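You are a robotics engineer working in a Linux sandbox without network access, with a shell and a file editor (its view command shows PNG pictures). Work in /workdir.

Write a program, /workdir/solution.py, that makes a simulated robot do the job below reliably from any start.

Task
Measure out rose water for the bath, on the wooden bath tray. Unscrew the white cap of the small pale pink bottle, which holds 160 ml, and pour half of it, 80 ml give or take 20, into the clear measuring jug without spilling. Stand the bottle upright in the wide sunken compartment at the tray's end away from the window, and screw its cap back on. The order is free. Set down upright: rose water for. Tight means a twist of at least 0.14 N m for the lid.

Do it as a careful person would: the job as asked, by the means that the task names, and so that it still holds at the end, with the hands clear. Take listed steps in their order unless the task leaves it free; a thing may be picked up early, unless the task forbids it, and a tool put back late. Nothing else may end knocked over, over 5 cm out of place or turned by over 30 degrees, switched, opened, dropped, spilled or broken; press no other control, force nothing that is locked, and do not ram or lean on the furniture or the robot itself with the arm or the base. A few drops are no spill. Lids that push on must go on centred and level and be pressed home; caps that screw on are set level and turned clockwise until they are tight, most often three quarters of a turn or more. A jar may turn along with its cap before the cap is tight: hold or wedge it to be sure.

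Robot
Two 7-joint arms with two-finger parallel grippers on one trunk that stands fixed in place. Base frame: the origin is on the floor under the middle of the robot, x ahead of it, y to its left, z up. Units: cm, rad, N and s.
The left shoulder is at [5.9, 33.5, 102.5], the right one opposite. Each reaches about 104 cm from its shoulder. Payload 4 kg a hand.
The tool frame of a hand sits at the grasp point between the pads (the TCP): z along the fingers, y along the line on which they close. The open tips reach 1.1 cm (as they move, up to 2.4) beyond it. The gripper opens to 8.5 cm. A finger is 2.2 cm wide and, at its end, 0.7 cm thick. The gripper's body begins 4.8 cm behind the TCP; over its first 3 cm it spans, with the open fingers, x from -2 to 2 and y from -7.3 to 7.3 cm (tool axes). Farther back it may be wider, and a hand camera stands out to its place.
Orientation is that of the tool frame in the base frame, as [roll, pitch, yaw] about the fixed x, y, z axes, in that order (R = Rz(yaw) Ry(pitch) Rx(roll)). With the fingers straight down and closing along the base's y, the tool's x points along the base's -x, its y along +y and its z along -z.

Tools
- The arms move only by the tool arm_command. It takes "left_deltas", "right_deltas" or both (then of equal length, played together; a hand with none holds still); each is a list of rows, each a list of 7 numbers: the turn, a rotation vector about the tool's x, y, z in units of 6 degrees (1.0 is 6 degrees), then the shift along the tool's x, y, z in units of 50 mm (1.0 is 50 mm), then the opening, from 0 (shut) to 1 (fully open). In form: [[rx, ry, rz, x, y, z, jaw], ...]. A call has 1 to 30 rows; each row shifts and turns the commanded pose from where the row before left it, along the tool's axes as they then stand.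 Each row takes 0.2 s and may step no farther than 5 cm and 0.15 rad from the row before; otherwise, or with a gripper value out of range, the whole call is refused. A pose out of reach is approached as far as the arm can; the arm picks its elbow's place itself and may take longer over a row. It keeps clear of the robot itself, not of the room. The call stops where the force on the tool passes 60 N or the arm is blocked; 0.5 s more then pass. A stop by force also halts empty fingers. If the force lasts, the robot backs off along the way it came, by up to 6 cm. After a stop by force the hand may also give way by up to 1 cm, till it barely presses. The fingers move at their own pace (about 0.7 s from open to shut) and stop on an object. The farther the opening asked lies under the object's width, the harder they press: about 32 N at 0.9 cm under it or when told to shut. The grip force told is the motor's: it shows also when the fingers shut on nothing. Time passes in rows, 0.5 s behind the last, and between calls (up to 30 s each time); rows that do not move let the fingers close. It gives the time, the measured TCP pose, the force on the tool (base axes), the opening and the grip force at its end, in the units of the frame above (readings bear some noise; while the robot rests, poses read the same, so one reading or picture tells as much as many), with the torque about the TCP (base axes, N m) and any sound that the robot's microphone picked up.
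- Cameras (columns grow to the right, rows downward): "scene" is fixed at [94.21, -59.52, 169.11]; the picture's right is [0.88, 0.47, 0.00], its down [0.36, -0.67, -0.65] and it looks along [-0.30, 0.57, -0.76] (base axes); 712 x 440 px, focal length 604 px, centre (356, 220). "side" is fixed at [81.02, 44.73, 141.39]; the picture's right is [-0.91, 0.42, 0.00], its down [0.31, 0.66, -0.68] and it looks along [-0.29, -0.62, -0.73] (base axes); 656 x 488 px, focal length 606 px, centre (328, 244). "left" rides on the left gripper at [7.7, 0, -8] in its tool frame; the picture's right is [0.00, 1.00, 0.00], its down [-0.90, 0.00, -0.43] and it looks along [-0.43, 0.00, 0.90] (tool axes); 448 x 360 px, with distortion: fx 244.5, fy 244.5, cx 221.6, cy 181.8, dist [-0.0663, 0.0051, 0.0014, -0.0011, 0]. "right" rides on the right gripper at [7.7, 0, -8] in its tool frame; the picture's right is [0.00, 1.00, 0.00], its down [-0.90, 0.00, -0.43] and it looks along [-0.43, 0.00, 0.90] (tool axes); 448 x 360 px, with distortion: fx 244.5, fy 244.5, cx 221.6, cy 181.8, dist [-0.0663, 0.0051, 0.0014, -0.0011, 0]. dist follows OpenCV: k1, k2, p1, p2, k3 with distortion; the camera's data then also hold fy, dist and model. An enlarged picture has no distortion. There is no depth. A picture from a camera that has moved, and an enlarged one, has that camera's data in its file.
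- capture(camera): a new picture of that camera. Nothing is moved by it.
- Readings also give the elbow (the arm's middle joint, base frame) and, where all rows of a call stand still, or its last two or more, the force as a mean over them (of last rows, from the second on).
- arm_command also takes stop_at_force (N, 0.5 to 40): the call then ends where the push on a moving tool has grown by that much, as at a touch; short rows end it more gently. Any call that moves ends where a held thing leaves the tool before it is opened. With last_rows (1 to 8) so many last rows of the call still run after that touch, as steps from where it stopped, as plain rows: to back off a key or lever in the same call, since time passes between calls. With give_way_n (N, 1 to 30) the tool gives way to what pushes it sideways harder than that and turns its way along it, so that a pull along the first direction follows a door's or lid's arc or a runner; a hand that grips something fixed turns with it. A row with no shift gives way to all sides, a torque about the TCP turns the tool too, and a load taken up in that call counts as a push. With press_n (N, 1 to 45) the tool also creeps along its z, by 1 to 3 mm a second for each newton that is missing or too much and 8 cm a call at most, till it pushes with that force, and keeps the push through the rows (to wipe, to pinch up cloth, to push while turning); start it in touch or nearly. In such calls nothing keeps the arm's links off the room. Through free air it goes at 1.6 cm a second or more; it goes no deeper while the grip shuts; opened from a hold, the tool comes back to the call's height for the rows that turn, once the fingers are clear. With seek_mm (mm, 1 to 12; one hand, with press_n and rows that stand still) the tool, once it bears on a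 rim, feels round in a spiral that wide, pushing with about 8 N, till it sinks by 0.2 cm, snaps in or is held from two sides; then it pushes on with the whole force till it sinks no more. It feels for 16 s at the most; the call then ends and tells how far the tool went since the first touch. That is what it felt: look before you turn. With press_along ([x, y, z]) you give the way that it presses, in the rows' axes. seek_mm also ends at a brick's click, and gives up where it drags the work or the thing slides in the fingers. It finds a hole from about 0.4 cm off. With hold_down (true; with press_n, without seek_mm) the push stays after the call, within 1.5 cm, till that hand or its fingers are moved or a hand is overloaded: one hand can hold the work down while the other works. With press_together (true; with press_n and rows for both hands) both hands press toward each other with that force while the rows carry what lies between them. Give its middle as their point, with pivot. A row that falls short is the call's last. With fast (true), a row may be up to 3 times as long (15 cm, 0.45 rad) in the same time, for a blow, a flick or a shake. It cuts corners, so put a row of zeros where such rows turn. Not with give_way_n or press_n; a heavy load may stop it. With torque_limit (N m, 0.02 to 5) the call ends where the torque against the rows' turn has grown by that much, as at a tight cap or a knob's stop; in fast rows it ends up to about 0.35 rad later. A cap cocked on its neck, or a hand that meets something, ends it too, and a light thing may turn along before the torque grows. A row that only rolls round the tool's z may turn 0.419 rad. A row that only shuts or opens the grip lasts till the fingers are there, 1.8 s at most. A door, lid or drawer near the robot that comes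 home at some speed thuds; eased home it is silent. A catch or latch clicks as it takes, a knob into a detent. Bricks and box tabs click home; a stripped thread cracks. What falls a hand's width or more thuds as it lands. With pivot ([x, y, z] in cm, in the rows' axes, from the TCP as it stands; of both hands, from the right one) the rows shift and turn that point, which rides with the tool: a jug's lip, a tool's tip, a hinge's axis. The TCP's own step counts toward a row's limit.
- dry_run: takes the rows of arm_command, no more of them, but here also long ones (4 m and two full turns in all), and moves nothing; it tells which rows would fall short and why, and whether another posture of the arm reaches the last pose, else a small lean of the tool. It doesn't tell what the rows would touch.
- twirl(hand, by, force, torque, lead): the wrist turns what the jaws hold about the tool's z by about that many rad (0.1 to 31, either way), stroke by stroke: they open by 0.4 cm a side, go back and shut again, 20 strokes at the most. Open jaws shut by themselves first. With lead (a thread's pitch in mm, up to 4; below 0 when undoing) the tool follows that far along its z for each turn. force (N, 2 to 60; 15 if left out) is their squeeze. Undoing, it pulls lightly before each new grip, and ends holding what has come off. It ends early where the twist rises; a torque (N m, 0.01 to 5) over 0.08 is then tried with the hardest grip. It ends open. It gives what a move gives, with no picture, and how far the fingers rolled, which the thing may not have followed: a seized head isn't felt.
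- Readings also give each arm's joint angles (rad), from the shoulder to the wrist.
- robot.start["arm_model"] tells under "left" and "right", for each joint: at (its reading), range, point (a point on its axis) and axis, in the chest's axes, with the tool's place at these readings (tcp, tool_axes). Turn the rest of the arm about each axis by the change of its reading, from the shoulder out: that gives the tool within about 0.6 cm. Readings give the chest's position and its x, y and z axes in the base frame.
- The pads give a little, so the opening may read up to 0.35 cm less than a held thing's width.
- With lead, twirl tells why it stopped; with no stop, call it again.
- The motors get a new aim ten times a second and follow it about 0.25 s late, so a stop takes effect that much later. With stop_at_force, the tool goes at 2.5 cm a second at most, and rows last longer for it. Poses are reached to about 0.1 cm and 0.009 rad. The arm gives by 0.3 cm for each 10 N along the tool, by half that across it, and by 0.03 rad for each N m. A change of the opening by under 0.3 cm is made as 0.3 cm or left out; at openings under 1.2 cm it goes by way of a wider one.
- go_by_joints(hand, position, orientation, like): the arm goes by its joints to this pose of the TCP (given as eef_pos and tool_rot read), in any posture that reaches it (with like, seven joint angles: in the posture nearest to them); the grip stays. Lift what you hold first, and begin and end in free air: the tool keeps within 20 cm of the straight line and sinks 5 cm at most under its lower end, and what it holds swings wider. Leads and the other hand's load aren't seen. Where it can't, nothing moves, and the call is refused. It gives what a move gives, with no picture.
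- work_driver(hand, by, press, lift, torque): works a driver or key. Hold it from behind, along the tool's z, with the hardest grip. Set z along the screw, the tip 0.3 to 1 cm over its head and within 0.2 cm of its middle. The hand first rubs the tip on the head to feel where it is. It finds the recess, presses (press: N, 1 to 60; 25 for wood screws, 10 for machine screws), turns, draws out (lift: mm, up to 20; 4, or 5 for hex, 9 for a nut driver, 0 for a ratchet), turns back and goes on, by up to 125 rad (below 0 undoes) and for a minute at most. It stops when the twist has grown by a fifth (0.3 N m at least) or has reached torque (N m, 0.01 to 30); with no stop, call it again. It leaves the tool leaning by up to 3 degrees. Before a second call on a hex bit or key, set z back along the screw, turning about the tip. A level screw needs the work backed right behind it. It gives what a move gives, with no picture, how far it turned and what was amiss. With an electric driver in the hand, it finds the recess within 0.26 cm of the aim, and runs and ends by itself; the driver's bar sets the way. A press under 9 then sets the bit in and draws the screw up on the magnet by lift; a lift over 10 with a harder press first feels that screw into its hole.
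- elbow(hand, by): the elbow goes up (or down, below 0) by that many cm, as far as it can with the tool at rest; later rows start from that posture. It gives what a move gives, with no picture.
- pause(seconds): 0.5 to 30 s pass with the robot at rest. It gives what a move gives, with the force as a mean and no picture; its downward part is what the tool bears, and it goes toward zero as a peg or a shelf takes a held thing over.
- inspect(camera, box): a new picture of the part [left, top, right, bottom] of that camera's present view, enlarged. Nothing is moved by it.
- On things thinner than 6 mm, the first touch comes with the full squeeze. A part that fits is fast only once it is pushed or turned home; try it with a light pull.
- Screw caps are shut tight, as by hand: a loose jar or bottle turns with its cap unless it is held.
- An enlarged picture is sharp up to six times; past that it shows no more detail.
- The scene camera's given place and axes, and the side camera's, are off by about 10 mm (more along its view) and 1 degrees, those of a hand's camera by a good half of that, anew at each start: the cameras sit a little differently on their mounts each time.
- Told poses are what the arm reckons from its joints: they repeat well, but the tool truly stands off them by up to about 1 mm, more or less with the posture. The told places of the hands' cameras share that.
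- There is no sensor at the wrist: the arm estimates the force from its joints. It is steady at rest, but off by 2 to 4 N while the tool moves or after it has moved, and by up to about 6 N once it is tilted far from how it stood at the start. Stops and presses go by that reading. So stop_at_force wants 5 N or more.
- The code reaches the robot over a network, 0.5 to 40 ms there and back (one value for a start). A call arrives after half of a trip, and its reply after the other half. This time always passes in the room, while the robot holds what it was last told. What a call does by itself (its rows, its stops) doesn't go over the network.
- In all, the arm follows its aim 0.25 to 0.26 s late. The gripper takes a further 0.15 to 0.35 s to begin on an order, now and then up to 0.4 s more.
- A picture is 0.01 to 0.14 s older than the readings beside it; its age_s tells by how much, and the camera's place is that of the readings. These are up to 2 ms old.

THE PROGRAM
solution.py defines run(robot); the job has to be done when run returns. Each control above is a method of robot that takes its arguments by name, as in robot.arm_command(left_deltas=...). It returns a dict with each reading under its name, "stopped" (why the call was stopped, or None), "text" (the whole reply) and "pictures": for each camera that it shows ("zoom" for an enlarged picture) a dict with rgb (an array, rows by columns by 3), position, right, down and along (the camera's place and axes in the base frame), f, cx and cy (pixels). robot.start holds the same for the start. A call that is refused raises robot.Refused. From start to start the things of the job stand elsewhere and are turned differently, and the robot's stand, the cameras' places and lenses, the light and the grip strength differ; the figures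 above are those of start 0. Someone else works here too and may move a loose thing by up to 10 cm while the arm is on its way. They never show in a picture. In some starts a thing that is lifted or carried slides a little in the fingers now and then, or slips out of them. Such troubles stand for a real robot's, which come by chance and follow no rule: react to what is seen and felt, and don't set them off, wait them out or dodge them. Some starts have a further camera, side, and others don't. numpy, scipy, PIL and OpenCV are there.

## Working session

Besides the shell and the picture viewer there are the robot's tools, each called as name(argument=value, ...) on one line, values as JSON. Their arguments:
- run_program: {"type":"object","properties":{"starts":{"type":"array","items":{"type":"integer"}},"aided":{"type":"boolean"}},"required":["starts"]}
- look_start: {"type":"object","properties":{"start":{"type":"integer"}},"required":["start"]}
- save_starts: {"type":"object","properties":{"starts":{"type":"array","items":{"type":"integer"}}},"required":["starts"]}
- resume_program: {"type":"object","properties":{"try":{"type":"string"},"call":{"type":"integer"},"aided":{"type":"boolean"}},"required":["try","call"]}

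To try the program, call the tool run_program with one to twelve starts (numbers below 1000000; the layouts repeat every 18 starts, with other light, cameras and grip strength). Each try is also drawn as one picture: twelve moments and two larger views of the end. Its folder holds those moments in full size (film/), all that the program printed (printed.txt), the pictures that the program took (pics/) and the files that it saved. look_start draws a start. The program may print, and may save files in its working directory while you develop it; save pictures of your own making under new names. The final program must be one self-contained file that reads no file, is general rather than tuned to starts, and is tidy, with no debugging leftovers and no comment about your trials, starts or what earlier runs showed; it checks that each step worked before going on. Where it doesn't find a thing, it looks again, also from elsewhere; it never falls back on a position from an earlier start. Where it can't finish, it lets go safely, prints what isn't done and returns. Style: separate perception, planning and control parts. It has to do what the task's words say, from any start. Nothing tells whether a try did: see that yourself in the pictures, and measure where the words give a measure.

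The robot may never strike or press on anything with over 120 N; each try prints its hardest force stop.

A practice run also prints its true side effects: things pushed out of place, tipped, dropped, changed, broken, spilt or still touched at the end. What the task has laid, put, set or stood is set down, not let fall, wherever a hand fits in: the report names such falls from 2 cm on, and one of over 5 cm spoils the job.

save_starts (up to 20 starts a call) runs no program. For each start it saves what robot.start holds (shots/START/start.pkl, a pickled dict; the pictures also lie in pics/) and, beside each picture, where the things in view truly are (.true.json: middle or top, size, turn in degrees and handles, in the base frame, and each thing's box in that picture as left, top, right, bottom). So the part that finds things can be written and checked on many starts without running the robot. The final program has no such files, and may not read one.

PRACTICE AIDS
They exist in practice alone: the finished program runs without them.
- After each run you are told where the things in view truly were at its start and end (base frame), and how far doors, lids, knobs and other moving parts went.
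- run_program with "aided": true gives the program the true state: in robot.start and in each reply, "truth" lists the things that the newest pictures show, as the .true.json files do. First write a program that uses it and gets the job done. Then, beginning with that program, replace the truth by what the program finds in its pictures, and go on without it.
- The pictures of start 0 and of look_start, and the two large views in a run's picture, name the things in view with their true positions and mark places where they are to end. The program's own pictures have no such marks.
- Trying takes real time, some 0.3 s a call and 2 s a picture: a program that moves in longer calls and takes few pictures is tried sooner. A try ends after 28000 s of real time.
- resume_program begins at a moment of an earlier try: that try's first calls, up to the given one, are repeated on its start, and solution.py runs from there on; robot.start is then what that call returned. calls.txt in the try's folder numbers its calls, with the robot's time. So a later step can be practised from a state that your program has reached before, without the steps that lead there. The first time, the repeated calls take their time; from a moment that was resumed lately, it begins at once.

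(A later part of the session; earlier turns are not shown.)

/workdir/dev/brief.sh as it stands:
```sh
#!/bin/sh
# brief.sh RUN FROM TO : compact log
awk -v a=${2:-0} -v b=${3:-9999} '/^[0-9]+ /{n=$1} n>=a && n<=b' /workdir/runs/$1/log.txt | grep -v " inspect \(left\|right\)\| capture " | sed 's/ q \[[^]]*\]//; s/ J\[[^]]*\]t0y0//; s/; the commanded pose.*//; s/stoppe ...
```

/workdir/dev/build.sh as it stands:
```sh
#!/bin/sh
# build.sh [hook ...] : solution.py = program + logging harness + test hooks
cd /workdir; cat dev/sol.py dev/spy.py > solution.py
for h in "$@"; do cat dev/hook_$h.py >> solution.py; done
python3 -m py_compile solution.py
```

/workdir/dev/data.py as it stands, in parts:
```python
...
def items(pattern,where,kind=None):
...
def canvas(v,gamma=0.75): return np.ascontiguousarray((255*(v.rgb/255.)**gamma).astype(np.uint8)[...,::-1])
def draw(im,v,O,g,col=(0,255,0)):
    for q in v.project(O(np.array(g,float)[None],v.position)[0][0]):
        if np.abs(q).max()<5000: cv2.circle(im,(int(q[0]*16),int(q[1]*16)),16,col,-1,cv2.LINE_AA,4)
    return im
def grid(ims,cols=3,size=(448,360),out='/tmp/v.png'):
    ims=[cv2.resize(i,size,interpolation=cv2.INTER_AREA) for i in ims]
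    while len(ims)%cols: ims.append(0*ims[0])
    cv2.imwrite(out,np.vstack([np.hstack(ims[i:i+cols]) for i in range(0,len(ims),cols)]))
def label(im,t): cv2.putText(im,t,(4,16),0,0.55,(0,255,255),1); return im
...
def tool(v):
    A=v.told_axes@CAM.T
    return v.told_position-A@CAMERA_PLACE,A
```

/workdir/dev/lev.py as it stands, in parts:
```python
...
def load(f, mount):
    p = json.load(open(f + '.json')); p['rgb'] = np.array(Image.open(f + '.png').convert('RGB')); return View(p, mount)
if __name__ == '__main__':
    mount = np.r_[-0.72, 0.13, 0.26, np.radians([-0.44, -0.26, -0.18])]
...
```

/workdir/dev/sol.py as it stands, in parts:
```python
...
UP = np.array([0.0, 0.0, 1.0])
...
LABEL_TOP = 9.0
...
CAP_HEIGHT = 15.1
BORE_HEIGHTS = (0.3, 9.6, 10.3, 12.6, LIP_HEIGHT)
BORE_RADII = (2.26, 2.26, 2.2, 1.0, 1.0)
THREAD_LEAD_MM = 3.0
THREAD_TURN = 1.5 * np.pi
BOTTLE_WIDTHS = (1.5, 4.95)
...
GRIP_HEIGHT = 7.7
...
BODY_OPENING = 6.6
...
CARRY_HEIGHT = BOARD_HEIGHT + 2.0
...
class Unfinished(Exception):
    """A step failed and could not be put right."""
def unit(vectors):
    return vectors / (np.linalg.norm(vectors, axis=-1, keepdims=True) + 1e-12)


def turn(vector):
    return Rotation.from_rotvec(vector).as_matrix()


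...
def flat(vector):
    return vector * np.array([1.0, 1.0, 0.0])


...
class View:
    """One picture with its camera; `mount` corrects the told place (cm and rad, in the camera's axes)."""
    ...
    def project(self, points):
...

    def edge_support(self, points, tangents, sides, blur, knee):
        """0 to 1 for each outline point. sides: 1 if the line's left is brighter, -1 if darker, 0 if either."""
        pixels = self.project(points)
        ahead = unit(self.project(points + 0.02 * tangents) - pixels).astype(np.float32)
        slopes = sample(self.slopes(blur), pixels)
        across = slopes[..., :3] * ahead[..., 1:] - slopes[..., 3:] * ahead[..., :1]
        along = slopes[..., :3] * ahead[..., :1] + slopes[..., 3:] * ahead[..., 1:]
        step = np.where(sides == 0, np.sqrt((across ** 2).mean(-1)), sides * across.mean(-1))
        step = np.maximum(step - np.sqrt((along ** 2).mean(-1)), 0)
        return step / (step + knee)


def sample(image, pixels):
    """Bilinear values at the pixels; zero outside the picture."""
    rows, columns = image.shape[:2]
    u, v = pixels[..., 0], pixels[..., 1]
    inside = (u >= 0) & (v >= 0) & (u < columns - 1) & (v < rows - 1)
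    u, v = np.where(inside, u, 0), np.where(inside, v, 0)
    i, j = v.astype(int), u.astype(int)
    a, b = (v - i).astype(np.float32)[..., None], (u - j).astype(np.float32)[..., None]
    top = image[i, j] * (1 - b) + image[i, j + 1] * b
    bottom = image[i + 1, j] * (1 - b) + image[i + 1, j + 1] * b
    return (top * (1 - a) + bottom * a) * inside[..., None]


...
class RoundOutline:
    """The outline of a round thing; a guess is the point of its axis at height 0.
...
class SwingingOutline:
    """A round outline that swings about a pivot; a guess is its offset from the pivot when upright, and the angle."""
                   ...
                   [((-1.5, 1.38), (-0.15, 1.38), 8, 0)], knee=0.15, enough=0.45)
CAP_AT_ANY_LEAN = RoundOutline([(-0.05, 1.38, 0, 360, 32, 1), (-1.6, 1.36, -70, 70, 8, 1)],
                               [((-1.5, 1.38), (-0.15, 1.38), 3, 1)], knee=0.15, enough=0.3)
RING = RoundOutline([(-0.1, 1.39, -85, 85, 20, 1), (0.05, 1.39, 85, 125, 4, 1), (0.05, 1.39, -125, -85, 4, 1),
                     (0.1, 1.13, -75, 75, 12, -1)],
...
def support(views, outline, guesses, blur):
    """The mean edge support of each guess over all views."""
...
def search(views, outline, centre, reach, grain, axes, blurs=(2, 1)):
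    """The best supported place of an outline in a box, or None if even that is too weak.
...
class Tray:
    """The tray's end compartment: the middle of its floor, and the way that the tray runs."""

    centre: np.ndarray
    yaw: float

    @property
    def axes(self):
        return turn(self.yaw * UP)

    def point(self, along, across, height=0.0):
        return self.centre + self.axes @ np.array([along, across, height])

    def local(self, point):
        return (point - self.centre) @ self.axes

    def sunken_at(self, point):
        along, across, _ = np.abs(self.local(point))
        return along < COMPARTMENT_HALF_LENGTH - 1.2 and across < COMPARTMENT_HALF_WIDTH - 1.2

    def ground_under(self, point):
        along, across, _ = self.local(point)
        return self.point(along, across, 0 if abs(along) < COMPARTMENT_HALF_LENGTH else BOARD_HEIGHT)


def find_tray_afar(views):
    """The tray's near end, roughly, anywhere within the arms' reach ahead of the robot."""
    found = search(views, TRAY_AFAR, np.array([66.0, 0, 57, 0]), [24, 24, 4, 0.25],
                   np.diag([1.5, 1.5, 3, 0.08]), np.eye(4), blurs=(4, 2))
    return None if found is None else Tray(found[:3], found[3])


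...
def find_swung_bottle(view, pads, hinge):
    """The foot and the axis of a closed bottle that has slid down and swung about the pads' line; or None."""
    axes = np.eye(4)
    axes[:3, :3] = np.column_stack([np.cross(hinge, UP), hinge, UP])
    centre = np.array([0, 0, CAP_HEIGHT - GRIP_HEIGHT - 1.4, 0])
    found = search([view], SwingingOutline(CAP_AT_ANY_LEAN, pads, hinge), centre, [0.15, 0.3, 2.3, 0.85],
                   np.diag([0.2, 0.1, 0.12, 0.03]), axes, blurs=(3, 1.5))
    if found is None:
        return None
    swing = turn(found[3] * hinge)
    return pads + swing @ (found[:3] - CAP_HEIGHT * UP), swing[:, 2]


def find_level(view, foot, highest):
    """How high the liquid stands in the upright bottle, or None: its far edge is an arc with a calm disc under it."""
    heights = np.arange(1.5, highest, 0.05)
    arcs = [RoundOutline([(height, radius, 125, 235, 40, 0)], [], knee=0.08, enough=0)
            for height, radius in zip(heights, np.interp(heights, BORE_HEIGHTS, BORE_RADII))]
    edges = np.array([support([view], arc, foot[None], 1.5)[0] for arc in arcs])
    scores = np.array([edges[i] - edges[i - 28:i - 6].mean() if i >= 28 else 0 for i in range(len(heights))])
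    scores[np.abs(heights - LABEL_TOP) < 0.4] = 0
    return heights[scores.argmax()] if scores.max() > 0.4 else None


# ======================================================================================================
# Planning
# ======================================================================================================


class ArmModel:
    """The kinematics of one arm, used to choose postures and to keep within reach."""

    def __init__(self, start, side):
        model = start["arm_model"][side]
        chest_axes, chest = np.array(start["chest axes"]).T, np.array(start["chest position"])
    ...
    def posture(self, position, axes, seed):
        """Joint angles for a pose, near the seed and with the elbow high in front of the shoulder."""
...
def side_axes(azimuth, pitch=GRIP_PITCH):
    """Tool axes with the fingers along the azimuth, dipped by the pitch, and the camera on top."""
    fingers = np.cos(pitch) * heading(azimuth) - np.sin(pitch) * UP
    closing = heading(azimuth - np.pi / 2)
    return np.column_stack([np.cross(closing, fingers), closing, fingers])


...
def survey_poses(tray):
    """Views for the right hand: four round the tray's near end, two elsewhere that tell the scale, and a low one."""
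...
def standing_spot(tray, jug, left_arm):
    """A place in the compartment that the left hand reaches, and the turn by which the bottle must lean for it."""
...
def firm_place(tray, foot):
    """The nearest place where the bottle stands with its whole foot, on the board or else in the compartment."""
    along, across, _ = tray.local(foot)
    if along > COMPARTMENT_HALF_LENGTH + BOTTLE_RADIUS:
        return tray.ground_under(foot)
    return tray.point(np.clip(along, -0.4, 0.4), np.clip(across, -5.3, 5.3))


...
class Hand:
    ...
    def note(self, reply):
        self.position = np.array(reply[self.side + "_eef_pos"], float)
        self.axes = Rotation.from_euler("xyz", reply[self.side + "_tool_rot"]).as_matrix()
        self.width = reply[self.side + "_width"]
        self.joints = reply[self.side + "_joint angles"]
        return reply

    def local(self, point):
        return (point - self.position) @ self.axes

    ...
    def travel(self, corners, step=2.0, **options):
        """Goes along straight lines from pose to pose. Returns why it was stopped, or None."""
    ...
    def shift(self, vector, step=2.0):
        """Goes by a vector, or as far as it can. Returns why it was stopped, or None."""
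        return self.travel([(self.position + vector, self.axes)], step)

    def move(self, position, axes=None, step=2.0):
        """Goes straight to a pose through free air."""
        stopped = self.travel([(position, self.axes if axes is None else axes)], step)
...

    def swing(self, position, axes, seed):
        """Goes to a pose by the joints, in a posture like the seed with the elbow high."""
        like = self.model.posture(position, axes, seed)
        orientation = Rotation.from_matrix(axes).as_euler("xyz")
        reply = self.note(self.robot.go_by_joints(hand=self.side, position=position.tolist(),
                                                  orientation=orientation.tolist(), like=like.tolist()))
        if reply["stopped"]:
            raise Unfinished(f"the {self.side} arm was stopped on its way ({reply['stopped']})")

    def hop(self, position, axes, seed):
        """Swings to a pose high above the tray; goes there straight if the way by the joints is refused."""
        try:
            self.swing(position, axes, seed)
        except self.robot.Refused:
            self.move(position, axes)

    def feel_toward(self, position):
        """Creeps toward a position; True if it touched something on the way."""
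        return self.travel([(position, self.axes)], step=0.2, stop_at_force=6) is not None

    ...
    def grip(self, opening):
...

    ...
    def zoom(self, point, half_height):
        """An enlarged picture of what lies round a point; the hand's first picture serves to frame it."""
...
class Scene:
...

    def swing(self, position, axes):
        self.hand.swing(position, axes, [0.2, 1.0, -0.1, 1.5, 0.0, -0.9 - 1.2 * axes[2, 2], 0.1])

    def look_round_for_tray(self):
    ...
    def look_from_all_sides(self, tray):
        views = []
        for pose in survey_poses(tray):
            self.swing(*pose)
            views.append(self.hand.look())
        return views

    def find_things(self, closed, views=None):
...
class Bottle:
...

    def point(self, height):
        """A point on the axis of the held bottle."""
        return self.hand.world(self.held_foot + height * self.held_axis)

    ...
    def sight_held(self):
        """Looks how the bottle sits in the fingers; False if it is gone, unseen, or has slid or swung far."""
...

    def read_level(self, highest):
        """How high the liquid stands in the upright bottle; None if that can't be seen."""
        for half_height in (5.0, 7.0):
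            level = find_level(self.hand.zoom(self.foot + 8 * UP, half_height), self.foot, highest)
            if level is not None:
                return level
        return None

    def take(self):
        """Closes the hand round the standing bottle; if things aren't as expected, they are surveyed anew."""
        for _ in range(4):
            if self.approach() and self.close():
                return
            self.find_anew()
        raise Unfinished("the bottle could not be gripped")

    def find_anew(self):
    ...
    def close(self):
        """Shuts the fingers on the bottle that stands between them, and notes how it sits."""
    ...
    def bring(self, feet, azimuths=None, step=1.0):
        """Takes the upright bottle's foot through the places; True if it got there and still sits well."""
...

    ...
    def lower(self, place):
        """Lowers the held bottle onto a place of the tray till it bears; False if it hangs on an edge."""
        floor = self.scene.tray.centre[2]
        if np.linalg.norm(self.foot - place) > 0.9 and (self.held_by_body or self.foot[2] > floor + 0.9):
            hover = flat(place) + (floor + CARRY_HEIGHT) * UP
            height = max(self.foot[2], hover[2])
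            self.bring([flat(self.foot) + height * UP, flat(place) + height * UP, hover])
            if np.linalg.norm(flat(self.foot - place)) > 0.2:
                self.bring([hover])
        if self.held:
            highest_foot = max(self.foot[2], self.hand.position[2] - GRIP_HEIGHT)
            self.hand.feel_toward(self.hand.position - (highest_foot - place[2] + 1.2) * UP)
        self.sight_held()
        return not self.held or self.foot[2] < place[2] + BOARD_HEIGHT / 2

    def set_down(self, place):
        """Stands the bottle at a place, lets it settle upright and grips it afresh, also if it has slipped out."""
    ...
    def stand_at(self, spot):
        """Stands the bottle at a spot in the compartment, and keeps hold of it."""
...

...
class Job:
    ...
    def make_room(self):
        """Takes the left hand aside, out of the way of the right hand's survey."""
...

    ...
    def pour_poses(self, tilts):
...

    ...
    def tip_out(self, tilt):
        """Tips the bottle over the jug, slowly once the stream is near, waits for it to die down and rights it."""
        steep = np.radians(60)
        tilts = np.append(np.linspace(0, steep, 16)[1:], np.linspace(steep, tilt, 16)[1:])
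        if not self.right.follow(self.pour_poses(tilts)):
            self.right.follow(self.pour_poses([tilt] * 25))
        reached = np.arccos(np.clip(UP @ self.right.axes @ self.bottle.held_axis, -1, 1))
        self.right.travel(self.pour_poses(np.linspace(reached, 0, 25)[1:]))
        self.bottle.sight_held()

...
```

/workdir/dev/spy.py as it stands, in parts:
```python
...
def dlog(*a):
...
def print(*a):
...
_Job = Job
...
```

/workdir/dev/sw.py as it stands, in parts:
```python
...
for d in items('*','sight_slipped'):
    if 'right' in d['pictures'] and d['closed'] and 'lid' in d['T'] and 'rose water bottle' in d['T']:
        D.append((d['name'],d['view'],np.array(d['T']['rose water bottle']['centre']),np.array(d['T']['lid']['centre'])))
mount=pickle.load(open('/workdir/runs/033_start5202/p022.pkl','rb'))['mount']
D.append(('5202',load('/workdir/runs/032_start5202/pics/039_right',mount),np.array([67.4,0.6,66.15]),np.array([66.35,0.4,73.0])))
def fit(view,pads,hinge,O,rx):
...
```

```bash
cd /workdir/dev; cat > sw2.py <<'EOF'
from lev import *
from multiprocessing import Pool
D=[]
for d in items('037_*','posed'):
    v=d['view']; pads,A=tool(v); hinge=unit(flat(A[:,1]))
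    pitch=np.arcsin(-A[2,2]); R=turn((pitch-GRIP_PITCH)*hinge)
    if abs(np.arcsin(-(R@A)[2,2])-GRIP_PITCH)>0.02: R=R.T
    v.position=pads+R@(v.position-pads); v.axes=R@v.axes
    B=np.array(d['T']['rose water bottle']['centre']); L=np.array(d['T']['lid']['centre'])
    D.append((d['name'],v,pads,hinge,R@UP,R@(L+0.8*UP-pads)))
mount=pickle.load(open('/workdir/runs/033_start5202/p022.pkl','rb'))['mount']
v=load('/workdir/runs/032_start5202/pics/039_right',mount); pads,A=tool(v); ax=unit(np.array([-1.05,-0.2,6.85]))
D.append(('5202',v,pads,unit(flat(A[:,1])),ax,np.array([66.35,0.4,73.0])+0.8*ax-pads))
def fit(view,pads,hinge,O,rx,grain,blurs,c=0.0,a0=0.2,ra=0.45):
    axes=np.eye(4); axes[:3,:3]=np.column_stack([np.cross(hinge,UP),hinge,UP])
    centre=axes@np.array([c,0,CAP_HEIGHT-GRIP_HEIGHT-1.4,a0]); S=SwingingOutline(replace(O,enough=0),pads,hinge)
    f=search([view],S,centre,[rx,0.3,2.0,ra],np.diag(grain),axes,blurs=blurs)
    return f@axes,support([view],S,f[None],blurs[1])[0],S,f
def one(a):
    k,args=a; n,v,pads,hinge,ax,top=D[k]; fw=np.cross(hinge,UP)
    ang=np.arctan2(ax@fw,ax[2]); top=top@turn(ang*hinge)
    t=time.process_time(); g,s,S,f=fit(v,pads,hinge,*args)
    return np.degrees(ang),top@fw,top[2],np.degrees(g[3]-ang),g[0]-top@fw,g[2]-top[2],s,time.process_time()-t,label(draw(canvas(v),v,S,f),'%s %.0f err %.0f'%(n[-8:],np.degrees(ang),np.degrees(g[3]-ang)))
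def trial(name,*args,show=False):
    with Pool() as p: R=p.map(one,[(k,args) for k in range(len(D))])
    a=np.array([r[:8] for r in R]); e=np.abs(a[:,3])
    print(f'{name:30s} ang err median {np.median(e):.1f} 90% {np.percentile(e,90):.1f} worst {np.sort(e)[-4:]} bias {np.median(a[:,3]):.1f} | x {np.abs(a[:,4]).max():.2f} z {np.abs(a[:,5]).max():.2f} score min {np.sort(a[:,6])[:3]} 5202: {a[-1,3]:.0f} t {a[:,7].mean():.1f}')
    if show: grid([R[k][8] for k in np.argsort(-e)[:9]])
    return a
if __name__=='__main__':
    import os; print(len(D),os.cpu_count())
    trial('now',CAP_AT_ANY_LEAN,0.15,[0.2,0.1,0.12,0.03],(3,1.5),0,0,0.85)
    trial('CAP',CAP,1.1,[0.25,0.15,0.2,0.06],(3,1.2),0.2,show=True)
EOF
python3 sw2.py
```

```text
81 2
now                            ang err median 3.0 90% 7.9 worst [14.15 15.3  17.08 21.8 ] bias 2.8 | x 1.20 z 0.47 score min [0.38 0.41 0.44] 5202: 15 t 0.4
CAP                            ang err median 2.2 90% 19.7 worst [22.48 22.94 23.26 28.74] bias 1.3 | x 1.71 z 0.81 score min [0.57 0.61 0.61] 5202: 29 t 0.6
```

View /tmp/v.png

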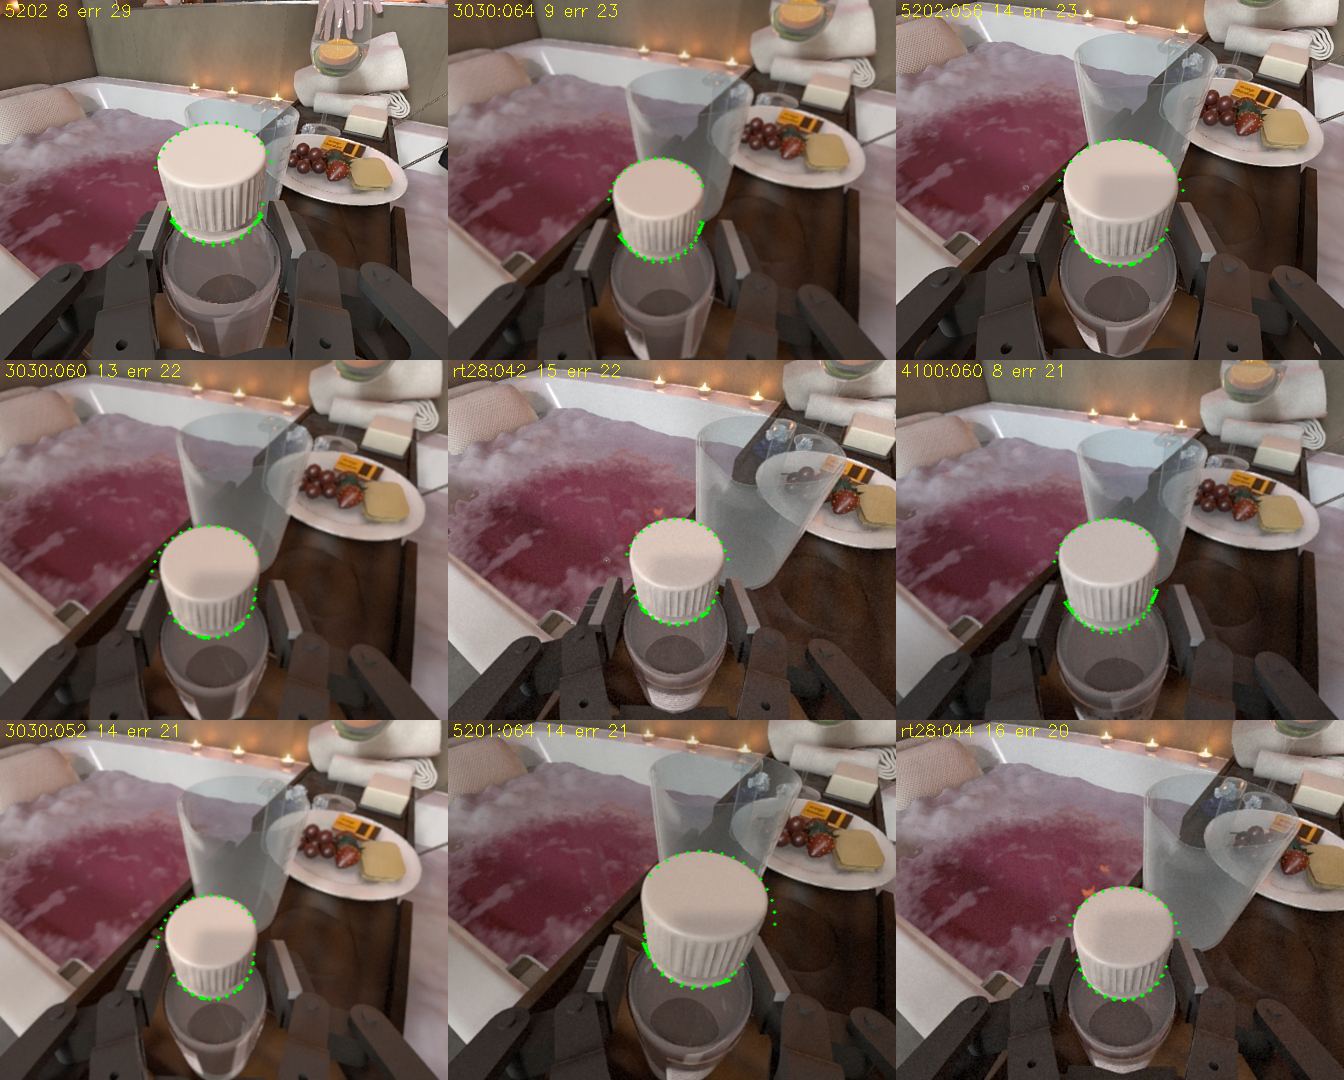

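```bash
cd /workdir/dev; cat > sw3.py <<'EOF'
from sw2 import *
G=[0.25,0.15,0.2,0.06]
def O(near,body,knee=0.15,walls=3,sh=0):
    arcs=[(-0.03,1.35,90,270,16,1),(-1.6,1.36,-60,60,6,1),(-2.1,1.39,-50,50,4,1)]
    if near: arcs.append((-0.1,1.36,-80,80,near,1))
    w=[((-1.5,1.38),(-0.15,1.38),walls,1)]
    if body: w.append(((-11,2.4),(-5.3,2.4),body,0))
    if sh: arcs+= [(-5.1,2.38,50,110,sh,0),(-5.1,2.38,-110,-50,sh,0)]
    return RoundOutline(arcs,w,knee=knee,enough=0)
if __name__=='__main__':
  for near,body,knee,sh in ((16,0,0.15,0),(16,0,0.06,0),(16,8,0.06,0),(16,8,0.1,4),(24,0,0.04,0),(24,6,0.06,5)):
    trial(str((near,body,knee,sh)),O(near,body,knee,sh=sh),1.0,G,(3,1.5),0.2)
EOF
python3 sw3.py
```

```text
(16, 0, 0.15, 0)               ang err median 0.5 90% 2.1 worst [3.97 4.   4.45 4.67] bias -0.1 | x 0.60 z 0.27 score min [0.45 0.5  0.52] 5202: -0 t 0.5
(16, 0, 0.06, 0)               ang err median 0.6 90% 2.3 worst [3.07 4.13 4.51 4.67] bias -0.0 | x 0.59 z 0.28 score min [0.59 0.64 0.67] 5202: 0 t 0.5
(16, 8, 0.06, 0)               ang err median 0.6 90% 2.8 worst [ 5.45  6.74  7.42 16.82] bias -0.5 | x 0.81 z 0.27 score min [0.53 0.66 0.67] 5202: 17 t 0.6
(16, 8, 0.1, 4)                ang err median 0.5 90% 2.6 worst [4.21 4.44 6.96 7.53] bias -0.3 | x 0.61 z 0.29 score min [0.45 0.6  0.61] 5202: -2 t 0.7
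(24, 0, 0.04, 0)               ang err median 0.5 90% 2.4 worst [3.18 3.98 4.4  4.88] bias -0.0 | x 0.62 z 0.29 score min [0.63 0.7  0.73] 5202: 1 t 0.5
(24, 6, 0.06, 5)               ang err median 0.4 90% 2.2 worst [3.69 4.32 4.83 6.99] bias -0.1 | x 0.56 z 0.23 score min [0.53 0.68 0.69] 5202: 2 t 0.7
```

```bash
cd /workdir; cp dev/sol.py dev/sol_v32.py; python3 - <<'EOF'
p='dev/sol.py'; s=open(p).read()
def sub(old,new):
    global s
    assert s.count(old)==1,(s.count(old),old)
    s=s.replace(old,new)
def between(a,b): return s[s.index(a):s.index(b,s.index(a))]

sub(between("    def edge_support(","def sample("),'''    def steps(self, points, tangents, blur):
        """The change of log colour across a line, toward its left, and along it, at each of its points."""
        pixels = self.project(points)
        ahead = unit(self.project(points + 0.02 * tangents) - pixels).astype(np.float32)
        slopes = sample(self.slopes(blur), pixels)
        return (slopes[..., :3] * ahead[..., 1:] - slopes[..., 3:] * ahead[..., :1],
                slopes[..., :3] * ahead[..., :1] + slopes[..., 3:] * ahead[..., 1:])

    def edge_support(self, points, tangents, sides, blur, knee):
        """0 to 1 for each outline point. sides: 1 if the line's left is brighter, -1 if darker, 0 if either."""
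        across, along = self.steps(points, tangents, blur)
        step = np.where(sides == 0, np.sqrt((across ** 2).mean(-1)), sides * across.mean(-1))
        step = np.maximum(step - np.sqrt((along ** 2).mean(-1)), 0)
        return step / (step + knee)


''')
sub(between("CAP_AT_ANY_LEAN = ","RING = RoundOutline"),'''CAP_AT_ANY_LEAN = RoundOutline([(-0.03, 1.35, 90, 270, 16, 1), (-0.1, 1.36, -80, 80, 16, 1),
                                (-1.6, 1.36, -60, 60, 6, 1), (-2.1, 1.39, -50, 50, 4, 1)],
                               [((-1.5, 1.38), (-0.15, 1.38), 3, 1)], knee=0.1, enough=0.42)
''')
sub('''    centre = np.array([0, 0, CAP_HEIGHT - GRIP_HEIGHT - 1.4, 0])
    found = search([view], SwingingOutline(CAP_AT_ANY_LEAN, pads, hinge), centre, [0.15, 0.3, 2.3, 0.85],
                   np.diag([0.2, 0.1, 0.12, 0.03]), axes, blurs=(3, 1.5))
''','''    centre = axes @ np.array([0.2, 0, CAP_HEIGHT - GRIP_HEIGHT - 1.4, 0.15])
    found = search([view], SwingingOutline(CAP_AT_ANY_LEAN, pads, hinge), centre, [1.0, 0.3, 2.0, 0.5],
                   np.diag([0.25, 0.15, 0.2, 0.06]), axes, blurs=(3, 1.5))
''')
sub(between("def find_level(","# ====="),'''def find_level(view, foot, highest):
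    """How high the liquid stands in the upright bottle, or None: its far edge is an arc with a calm disc under it.

    An arc counts by the median change of colour on each fifth of it, which passes over the label's print.
    """
    def edge(height):
        arc = RoundOutline([(height, np.interp(height, BORE_HEIGHTS, BORE_RADII), 115, 245, 60, 0)], [], 0.06, 0)
        across, _ = view.steps(*arc(foot[None], view.position)[:2], blur=0.9)
        step = np.sqrt((np.median(across.reshape(5, -1, 3), 1) ** 2).mean(-1))
        return (step / (step + arc.knee)).mean()

    heights = np.arange(1.5, highest, 0.05)
    edges = np.array([edge(height) for height in heights])
    scores = np.array([edges[i] - edges[i - 28:i - 6].mean() if i >= 28 else 0 for i in range(len(heights))])
    scores[np.abs(heights - LABEL_TOP) < 0.4] = 0
    level = heights[scores.argmax()]
    rival = scores[np.abs(heights - level) > 0.5].max()
    return level if scores.max() > max(rival + 0.07, 0.33) else None


''')
sub(between("    def swing(self, position, axes, seed):","    def hop("),'''    def swing(self, position, axes, seed):
        """Goes to a pose by the joints, in a posture like the seed; a refused way is tried again from higher up."""
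        goal = {"position": position.tolist(), "orientation": Rotation.from_matrix(axes).as_euler("xyz").tolist(),
                "like": self.model.posture(position, axes, seed).tolist()}
        for _ in range(4):
            try:
                stopped = self.note(self.robot.go_by_joints(hand=self.side, **goal))["stopped"]
            except self.robot.Refused:
                self.shift(2 * UP)
                continue
            if stopped:
                raise Unfinished(f"the {self.side} arm was stopped on its way ({stopped})")
            return True
        return False

''')
sub(between("    def hop(","    def feel_toward("),'''    def hop(self, position, axes, seed):
        """Swings to a pose high above the tray; goes there straight if there is no way by the joints."""
        if not self.swing(position, axes, seed):
            self.move(position, axes)

''')
sub('''        """Goes to a pose by the joints, in a posture like the seed; a refused way is tried again from higher up."""''',
    '''        """Goes to a pose by the joints, in a posture like the seed; False if no way is found, even from higher up."""''')
sub('''    def swing(self, position, axes):
        self.hand.swing(position, axes, [0.2, 1.0, -0.1, 1.5, 0.0, -0.9 - 1.2 * axes[2, 2], 0.1])
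''','''    def swing(self, position, axes):
        return self.hand.swing(position, axes, [0.2, 1.0, -0.1, 1.5, 0.0, -0.9 - 1.2 * axes[2, 2], 0.1])
''')
sub('''        views = []
        for pose in survey_poses(tray):
            self.swing(*pose)
            views.append(self.hand.look())
        return views
''','''        """One view for each survey pose; where a pose can't be reached, the hand looks from where it is."""
        views = []
        for pose in survey_poses(tray):
            arrived = self.swing(*pose)
            views.append(self.hand.look())
        if not arrived:
            raise Unfinished("the right arm found no way to the tray's side")
        return views
''')
sub('''    def point(self, height):
        """A point on the axis of the held bottle."""''','''    @property
    def tilt(self):
        return np.arccos(np.clip(UP @ self.hand.axes @ self.held_axis, -1, 1))

    def point(self, height):
        """A point on the axis of the held bottle."""''')
sub('''        reached = np.arccos(np.clip(UP @ self.right.axes @ self.bottle.held_axis, -1, 1))
        self.right.travel(self.pour_poses(np.linspace(reached, 0, 25)[1:]))
''','''        self.right.travel(self.pour_poses(np.linspace(self.bottle.tilt, 0, 25)[1:]))
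''')
sub(between("    def read_level(","    def take(self)"),'''    def read_level(self, highest):
        """How high the liquid stands in the held bottle, looking also from higher up; None if that can't be seen."""
        def look():
            return find_level(self.hand.zoom(self.foot + 8 * UP, 5.0), self.foot, highest)

        level = look()
        if level is None:
            self.hand.grip(BODY_OPENING)
            for pitch, azimuth in np.radians([(20, 30), (12, 15)]):
                self.hand.move(self.foot + (GRIP_HEIGHT + 1) * UP, side_axes(azimuth, pitch))
                level = level or look()
            if not self.close():
                self.take()
        return level

''')
sub(between("        floor = self.scene.tray.centre[2]\n        if np.linalg.norm(self.foot - place)","        if self.held:\n            highest_foot"),'''        floor = self.scene.tray.centre[2]
        hover = flat(place) + (floor + CARRY_HEIGHT) * UP
        movable = self.held_by_body or self.foot[2] > floor + 0.9
        if self.foot[2] > hover[2] + 0.5 or (movable and np.linalg.norm(flat(self.foot - place)) > 0.4):
            height = max(self.foot[2], hover[2])
            self.bring([flat(self.foot) + height * UP, flat(place) + height * UP, hover])
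            if np.linalg.norm(flat(self.foot - place)) > 0.4:
                self.bring([hover])
        elif self.tilt > SETTLING_TILT:
            self.bring([self.foot + 0.5 * UP])
''')
sub('''THREAD_LEAD_MM = 3.0
''','''SETTLING_TILT = np.radians(10)
THREAD_LEAD_MM = 3.0
''')
open(p,'w').write(s)
EOF
awk 'length>120' dev/sol.py
cat > dev/hook_loop.py <<'EOF'

def _loop(self):
    self.make_room()
    first = self.right.robot.start["pictures"]
    rough = find_tray_afar([View(first["right"]), View(first["left"])])
    rng = np.random.default_rng(1)
    for k in range(14):
        tray = Tray(rough.centre + (k > 0) * rng.uniform(-1, 1, 3) * [5, 5, 1.5], rough.yaw + (k > 0) * rng.uniform(-0.03, 0.03))
        dlog("LOOP", tray)
        if k: self.right.move(*survey_poses(tray)[-1])
        for pose in survey_poses(tray):
            if not self.scene.swing(*pose): dlog("NO WAY")
    self.bottle.foot = None
_Job.work = _loop
EOF
dev/build.sh loop; cd dev; cat > lev4.py <<'EOF'
from lev2 import *
R=[(find_level(v,f,hi),t,n) for v,f,hi,t,n in D]
print([r for r in R if r[0] is None or abs(r[0]-r[1])>0.11], len(R))
EOF
python3 lev4.py
```

```text
[(np.float64(10.350000000000009), np.float64(10.500000000000007), '025_start2004:025'), (np.float64(10.300000000000008), np.float64(10.500000000000007), '027_start3030:025')] 136
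```

run_program(starts=[5210], aided=true)

```text
start 5210: the program ran to its end; ended at 503 s after 112 calls; force stops 0; side effects: none; picture: runs/038_start5210/film.png
truly, at the start (base frame, cm): rose water bottle middle [81.0, -3.7, 66.2], turned -6.0 degrees; measuring jug middle [81.2, 6.0, 64.6], turned 0.0 degrees; bath tray's end compartment top [68.0, 1.0, 57.0], turned -90.0 degrees; lid middle [81.0, -3.7, 73.1], turned -6.0 degrees
truly, at the end (base frame, cm): rose water bottle middle [81.0, -3.7, 66.2], turned -6.0 degrees; measuring jug middle [81.2, 6.0, 64.6], turned 0.0 degrees; bath tray's end compartment top [68.0, 1.0, 57.0], turned -90.0 degrees; lid middle [81.0, -3.7, 73.1], turned -6.0 degrees; strawberry middle [92.4, -2.4, 60.3], turned 70.0 degrees; cheese slice middle [94.5, -6.2, 60.6], turned -78.0 degrees; cheese slice middle [94.5, -6.1, 60.2], turned -83.0 degrees; bunch of grapes middle [93.8, 1.7, 60.9], turned -80.0 degrees; snack plate middle [94.8, -1.2, 59.8], turned -90.0 degrees; strawberry middle [97.0, -1.4, 60.3], turned -78.0 degrees
truly, parts that move: wire book rest turns from 0 (shut) to 35 (open) degrees: -0 at the start, -0 to -0 on the way, -0 at the end
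Not done: pouring half of the rose water; standing the bottle
```

```bash
cd /workdir; grep -c REFUSED runs/038_start5210/log.txt; grep -c "NO WAY" runs/038_start5210/log.txt; grep -B2 -A3 REFUSED runs/038_start5210/log.txt | cut -c1-170; sed -n 1,12p runs/038_start5210/log.txt | cut -c1-170
```

```text
0
0
1 t1.3 make_room>shift left [57.22, 28.05, 95.07] w 8.53 F [-0.7, 0.7, 1.6] q [-0.4   0.75 -0.94  1.38  0.61  1.31  2.58]  B[81.0, -3.7, 66.2]t0y-6 J[81.2, 6.0, 64.6]t0y0
    search TRAY_AFAR [67.69  1.36 57.09 -0.  ] off [ 1.69  1.36  0.09 -0.  ] score 0.57  1.1s
LOOP Tray(centre=array([67.69,  1.36, 57.09]), yaw=np.float64(-0.0025))
2 t13.4 swing>swing right [72.17, -0.66, 89.41] w 8.53 F [-0.3, -2.6, 0.9] q [ 0.37  0.92 -0.42  1.1   0.79  0.88 -1.  ]  B[81.0, -3.7, 66.2]t0y-6 L[81.0, -3.7, 73.1]t0y-
3 t21.2 swing>swing right [73.86, -8.37, 86.49] w 8.53 F [-0.1, -0.8, 1.7] q [ 0.07  0.97 -0.12  1.1  -0.6   0.87  1.44]  B[81.0, -3.7, 66.2]t0y-6 L[81.0, -3.7, 73.1]t0y-
4 t26.9 swing>swing right [65.36, -11.95, 82.77] w 8.53 F [1.1, -1.8, 1.9] q [ 0.02  0.84 -0.09  1.96  0.92 -0.64 -0.28]  B[81.0, -3.7, 66.2]t0y-6 L[81.0, -3.7, 73.1]t0y-
5 t32.7 swing>swing right [60.29, -2.04, 79.84] w 8.53 F [-0.6, -3.5, 1.1] q [ 0.5   1.   -0.42  1.99 -0.84 -1.1   0.44]  B[81.0, -3.7, 66.2]t0y-6 L[81.0, -3.7, 73.1]t0y-
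6 t34.9 swing>swing right [63.69, -17.3, 85.55] w 8.53 F [0.3, -1.9, 1.7] q [ 0.1   0.7  -0.31  2.13 -0.46 -0.6   0.43]  B[81.0, -3.7, 66.2]t0y-6 L[81.0, -3.7, 73.1]t0y-6
7 t36.6 swing>swing right [72.65, -6.15, 87.06] w 8.53 F [0.6, -2.4, 1.9] q [ 0.24  0.94 -0.32  1.88 -0.34 -0.91  0.39]  B[81.0, -3.7, 66.2]t0y-6 L[81.0, -3.7, 73.1]t0y-6
8 t39.2 swing>swing right [59.15, -9.92, 74.88] w 8.53 F [0.2, -2.3, 2.1] q [ 0.2   1.3  -0.15  2.23  0.18 -1.57  0.22]  B[81.0, -3.7, 66.2]t0y-6 L[81.0, -3.7, 73.1]t0y-6
LOOP Tray(centre=array([65.81,  0.59, 58.08]), yaw=np.float64(-0.007948051817850325))
9 t40.1 move right [57.29, -10.65, 75.98] w 8.53 F [-0.5, -1.2, 2.1] q [ 0.2   1.29 -0.15  2.3   0.18 -1.64  0.23]  B[81.0, -3.7, 66.2]t0y-6 L[81.0, -3.7, 73.1]t0y-6 J[81
```

```bash
cd /workdir; cat > dev/hook_exact.py <<'EOF'

def _exact(self):
    first = pickle.load(open("/workdir/runs/033_start5210/p000.pkl", "rb"))
    self.right.model = ArmModel(first, "right")
    rough = find_tray_afar([View(first["pictures"]["right"]), View(first["pictures"]["left"])])
    for pose in survey_poses(rough)[2:]:
        print(self.scene.swing(*pose))
_Job.work = _exact
EOF
dev/build.sh exact
cat > dev/hook_at5202.py <<'EOF'

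def _at(self):
    d = pickle.load(open("/workdir/runs/033_start5202/p028.pkl", "rb"))
    first = pickle.load(open("/workdir/runs/033_start5202/p000.pkl", "rb"))
    hand, bottle = self.right, self.bottle
    hand.robot.start = first
    hand.start_pose = np.array(first["right_eef_pos"]), Rotation.from_euler("xyz", first["right_tool_rot"]).as_matrix()
    hand.mount, hand.opening = d["mount"], 0
    self.scene.tray, self.scene.jug = Tray(*d["tray"]), np.array([81.2, 6.0, 58.8])
    bottle.held_axis = UP @ side_axes(0)
    bottle.foot = hand.position - GRIP_HEIGHT * UP
    bottle.held_foot = hand.local(bottle.foot)
    self.spot, self.lean = standing_spot(self.scene.tray, self.scene.jug, self.left.model)
    dlog("sits well", bottle.sight_held(), bottle.foot, np.degrees(bottle.tilt))
    bottle.set_down(firm_place(self.scene.tray, bottle.foot))
    bottle.stand_at(self.spot)
    global find_level
    real = find_level
    misses = [1, 1]
    find_level = lambda *a: (lambda v: None if misses and misses.pop() else v)(real(*a))
    dlog("level", bottle.read_level(11.8))
_Job.work = _at
EOF
```

```text
(no output)
```

resume_program(try="033_start5210", call=5, aided=true)

```text
start 5210: the program ran to its end; ended at 41 s after 7 calls; force stops 0; side effects: none; picture: runs/039_start5210/film.png
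truly, at the start (base frame, cm): rose water bottle middle [81.0, -3.7, 66.2], turned -6.0 degrees; measuring jug middle [81.2, 6.0, 64.6], turned 0.0 degrees; bath tray's end compartment top [68.0, 1.0, 57.0], turned -90.0 degrees; lid middle [81.0, -3.7, 73.1], turned -6.0 degrees
truly, at the end (base frame, cm): rose water bottle middle [81.0, -3.7, 66.2], turned -6.0 degrees; measuring jug middle [81.2, 6.0, 64.6], turned 0.0 degrees; bath tray's end compartment top [68.0, 1.0, 57.0], turned -90.0 degrees; lid middle [81.0, -3.7, 73.1], turned -6.0 degrees; strawberry middle [92.4, -2.4, 60.3], turned 70.0 degrees; cheese slice middle [94.5, -6.2, 60.6], turned -78.0 degrees; cheese slice middle [94.5, -6.1, 60.2], turned -83.0 degrees; bunch of grapes middle [93.8, 1.7, 60.9], turned -80.0 degrees; snack plate middle [94.8, -1.2, 59.8], turned -90.0 degrees; strawberry middle [97.0, -1.4, 60.3], turned -78.0 degrees; chocolate bar middle [100.5, -2.3, 60.4], turned -101.0 degrees
truly, parts that move: wire book rest turns from 0 (shut) to 35 (open) degrees: -0 at the start, -0 to -0 on the way, -0 at the end
True
True
True
True
True
Not done: pouring half of the rose water; standing the bottle
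```

```bash
cd /workdir; cut -c1-170 $(ls -d runs/*_start5210 | tail -1)/log.txt; dev/build.sh at5202
```

```text
    search TRAY_AFAR [67.69  1.36 57.09 -0.  ] off [ 1.69  1.36  0.09 -0.  ] score 0.57  1.1s
1 swing>swing go_by_joints REFUSED it found no way there; nothing moved
2 t23.2 swing>swing>shift right [73.81, -8.38, 88.48] w 8.53 F [-1.0, -2.0, 1.4] q [ 0.08  0.94 -0.11  1.08 -0.58  0.9   1.41]  B[81.0, -3.7, 66.2]t0y-6 L[81.0, -3.7, 73.
3 t28.9 swing>swing right [65.31, -11.92, 82.7] w 8.53 F [1.5, -0.2, 0.4] q [ 0.02  0.84 -0.09  1.96  0.91 -0.64 -0.28]  B[81.0, -3.7, 66.2]t0y-6 L[81.0, -3.7, 73.1]t0y-6
PRINT True
4 t34.7 swing>swing right [60.23, -2.05, 79.86] w 8.53 F [-0.9, -3.1, 1.5] q [ 0.49  1.01 -0.42  1.99 -0.83 -1.11  0.44]  B[81.0, -3.7, 66.2]t0y-6 L[81.0, -3.7, 73.1]t0y-
PRINT True
5 t36.9 swing>swing right [63.64, -17.33, 85.6] w 8.53 F [-0.3, -1.9, 1.1] q [ 0.1   0.7  -0.31  2.13 -0.46 -0.61  0.44]  B[81.0, -3.7, 66.2]t0y-6 L[81.0, -3.7, 73.1]t0y-
PRINT True
6 t38.7 swing>swing right [72.61, -6.07, 87.05] w 8.53 F [-1.5, -1.9, 0.4] q [ 0.24  0.94 -0.32  1.89 -0.33 -0.92  0.39]  B[81.0, -3.7, 66.2]t0y-6 L[81.0, -3.7, 73.1]t0y-
PRINT True
7 t41.3 swing>swing right [59.18, -9.92, 74.9] w 8.53 F [-1.0, -2.7, 0.2] q [ 0.2   1.29 -0.16  2.23  0.18 -1.57  0.22]  B[81.0, -3.7, 66.2]t0y-6 L[81.0, -3.7, 73.1]t0y-6
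PRINT True
PRINT Not done: pouring half of the rose water; standing the bottle
```

resume_program(try="032_start5202", call=29, aided=true)

```text
start 5202: the program ran to its end; ended at 77 s after 24 calls; force stops 0; side effects: none; picture: runs/040_start5202/film.png
truly, at the start (base frame, cm): rose water bottle middle [76.2, -3.7, 66.2], turned 140.0 degrees; measuring jug middle [81.2, 6.0, 64.6], turned 0.0 degrees; bath tray's end compartment top [68.0, 1.0, 57.0], turned -90.0 degrees; lid middle [76.2, -3.7, 73.1], turned 140.0 degrees
truly, at the end (base frame, cm): rose water bottle middle [68.3, 0.9, 64.4], turned 136.0 degrees; measuring jug middle [81.2, 6.0, 64.6], turned 0.0 degrees; bath tray's end compartment top [68.0, 1.0, 57.0], turned -90.0 degrees; lid middle [68.3, 0.9, 71.3], turned 136.0 degrees; strawberry middle [92.4, -2.4, 60.3], turned 70.0 degrees; bunch of grapes middle [93.8, 1.7, 60.9], turned -80.0 degrees; cheese slice middle [94.5, -6.3, 60.6], turned -78.0 degrees; cheese slice middle [94.5, -6.1, 60.2], turned -83.0 degrees; snack plate middle [94.8, -1.2, 59.8], turned -90.0 degrees; strawberry middle [97.0, -1.4, 60.3], turned -78.0 degrees
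Not done: pouring half of the rose water
```

```bash
cd /workdir; dev/brief.sh $(ls -d runs/*_start5202 | tail -1 | cut -d/ -f2) 0 99 220
```

```text
    search CAP [66.29  0.47 73.74] off [-1.42 -0.39 -2.13] score 0.41 REJECTED 0.2s
    search SWUNG [-0.8  -0.11  5.34  0.15] off [-0.63 -0.01 -0.66 -0.  ] score 0.49  0.5s
sits well False [68.16  1.46 58.71] 8.486937340366842
3 t59.8 set_down>lower>feel_toward right [67.76, 0.87, 66.85] w 4.64 F [-0.9, -1.6, 2.2]  B[67.4, 0.6, 64.6]t8y134 L[66.5, 0.4, 71.4]t8y134 ["stop 14 (right hand): the force on the tool changed by as much as was asked
    search CAP [67.78  1.66 70.06] off [-0.5   0.16 -2.13] score 0.35 REJECTED 0.2s
    search SWUNG [-0.82 -0.12  5.39  0.12] off [-0.64 -0.02 -0.61 -0.03] score 0.65  0.5s
6 t61.7 set_down>grip>stay right [67.68, 0.82, 66.88] w 6.55 F [0.3, -1.4, 2.7]  B[68.3, 0.8, 64.4]t0y134 L[68.2, 0.8, 71.4]t0y134 
7 t63.0 set_down>stay right [67.69, 0.82, 66.89] w 6.55 F [0.3, -1.4, 2.4]  B[68.3, 0.8, 64.4]t0y134 L[68.3, 0.8, 71.3]t0y134 
    search CAP [68.23  0.76 72.06] off [ 0.25 -0.58  0.05] score 0.63  0.3s
9 t64.5 set_down>close>move right [68.2, 0.78, 64.65] w 6.55 F [0.9, -2.7, 2.2]  B[68.3, 0.8, 64.4]t0y134 L[68.3, 0.8, 71.3]t0y134 
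10 t66.1 set_down>close>grip>stay right [68.22, 0.78, 64.68] w 4.61 F [0.9, -3.0, 1.8]  B[68.3, 0.9, 64.4]t0y135 L[68.3, 0.9, 71.4]t0y135 
    search CAP [68.16  0.91 72.07] off [-0.07  0.14  0.06] score 0.65  0.2s
    level 10.450000000000008 162 ml
13 t67.5 read_level>grip>stay right [68.22, 0.78, 64.68] w 6.68 F [1.0, -3.0, 1.9]  B[68.3, 0.9, 64.4]t0y135 L[68.3, 0.9, 71.3]t0y135 
14 t68.6 read_level>move right [68.14, 0.9, 65.59] w 6.68 F [0.2, -1.4, -0.2]  B[68.3, 0.9, 64.4]t0y135 L[68.3, 0.9, 71.3]t0y135 
    level 3.2500000000000018 47 ml
16 t69.8 read_level>move right [68.16, 0.92, 65.66] w 6.68 F [-0.6, -0.8, 1.7]  B[68.3, 0.9, 64.4]t0y135 L[68.3, 0.9, 71.3]t0y135 
    level 10.350000000000009 161 ml
18 t70.6 read_level>close>move right [68.22, 0.98, 64.76] w 6.64 F [1.5, -2.9, 0.8]  B[68.3, 0.9, 64.4]t0y135 L[68.3, 0.9, 71.3]t0y135 
19 t72.4 read_level>close>grip>stay right [68.17, 0.94, 64.77] w 4.75 F [1.1, -2.6, 0.6]  B[68.3, 1.0, 64.4]t0y136 L[68.3, 1.1, 71.4]t0y136 
    search CAP [68.24  1.09 72.07] off [0.08 0.19 0.06] score 0.71  0.2s
level 10.350000000000009
21 t73.8 release_bottle>let_go>grip>stay right [68.17, 0.94, 64.77] w 6.61 F [0.8, -2.4, 0.9]  B[68.3, 0.9, 64.4]t0y136 L[68.3, 0.9, 71.3]t0y136 
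22 t75.5 release_bottle>let_go>shift right [56.67, -2.13, 64.89] w 6.61 F [1.9, -1.1, -0.3]  B[68.3, 0.9, 64.4]t0y136 L[68.3, 0.9, 71.3]t0y136 
    search CAP [68.5   1.07 72.03] off [ 0.26 -0.02  0.02] score 0.76  0.4s
24 t77.4 release_bottle>shift right [56.63, -2.11, 74.81] w 6.61 F [1.4, -2.3, 0.3]  B[68.3, 0.9, 64.4]t0y136 L[68.3, 0.9, 71.3]t0y136 
PRINT Not done: pouring half of the rose water
```

```bash
cd /workdir/dev; cat > lev5.py <<'EOF'
from data import *
ims=[]
for d in items('040_*','read_level'):
    v=d['view']; im=canvas(v); h=find_level(v,d['foot'],11.8)
    for hh,c in ((10.4,(0,255,0)),(h,(0,0,255))): draw(im,v,RoundOutline([(hh,2.26,115,245,16,0)],[],0,0),d['foot'],c)
    ims.append(label(im,d['name']))
grid(ims)
EOF
python3 lev5.py
```

```text
(no output)
```

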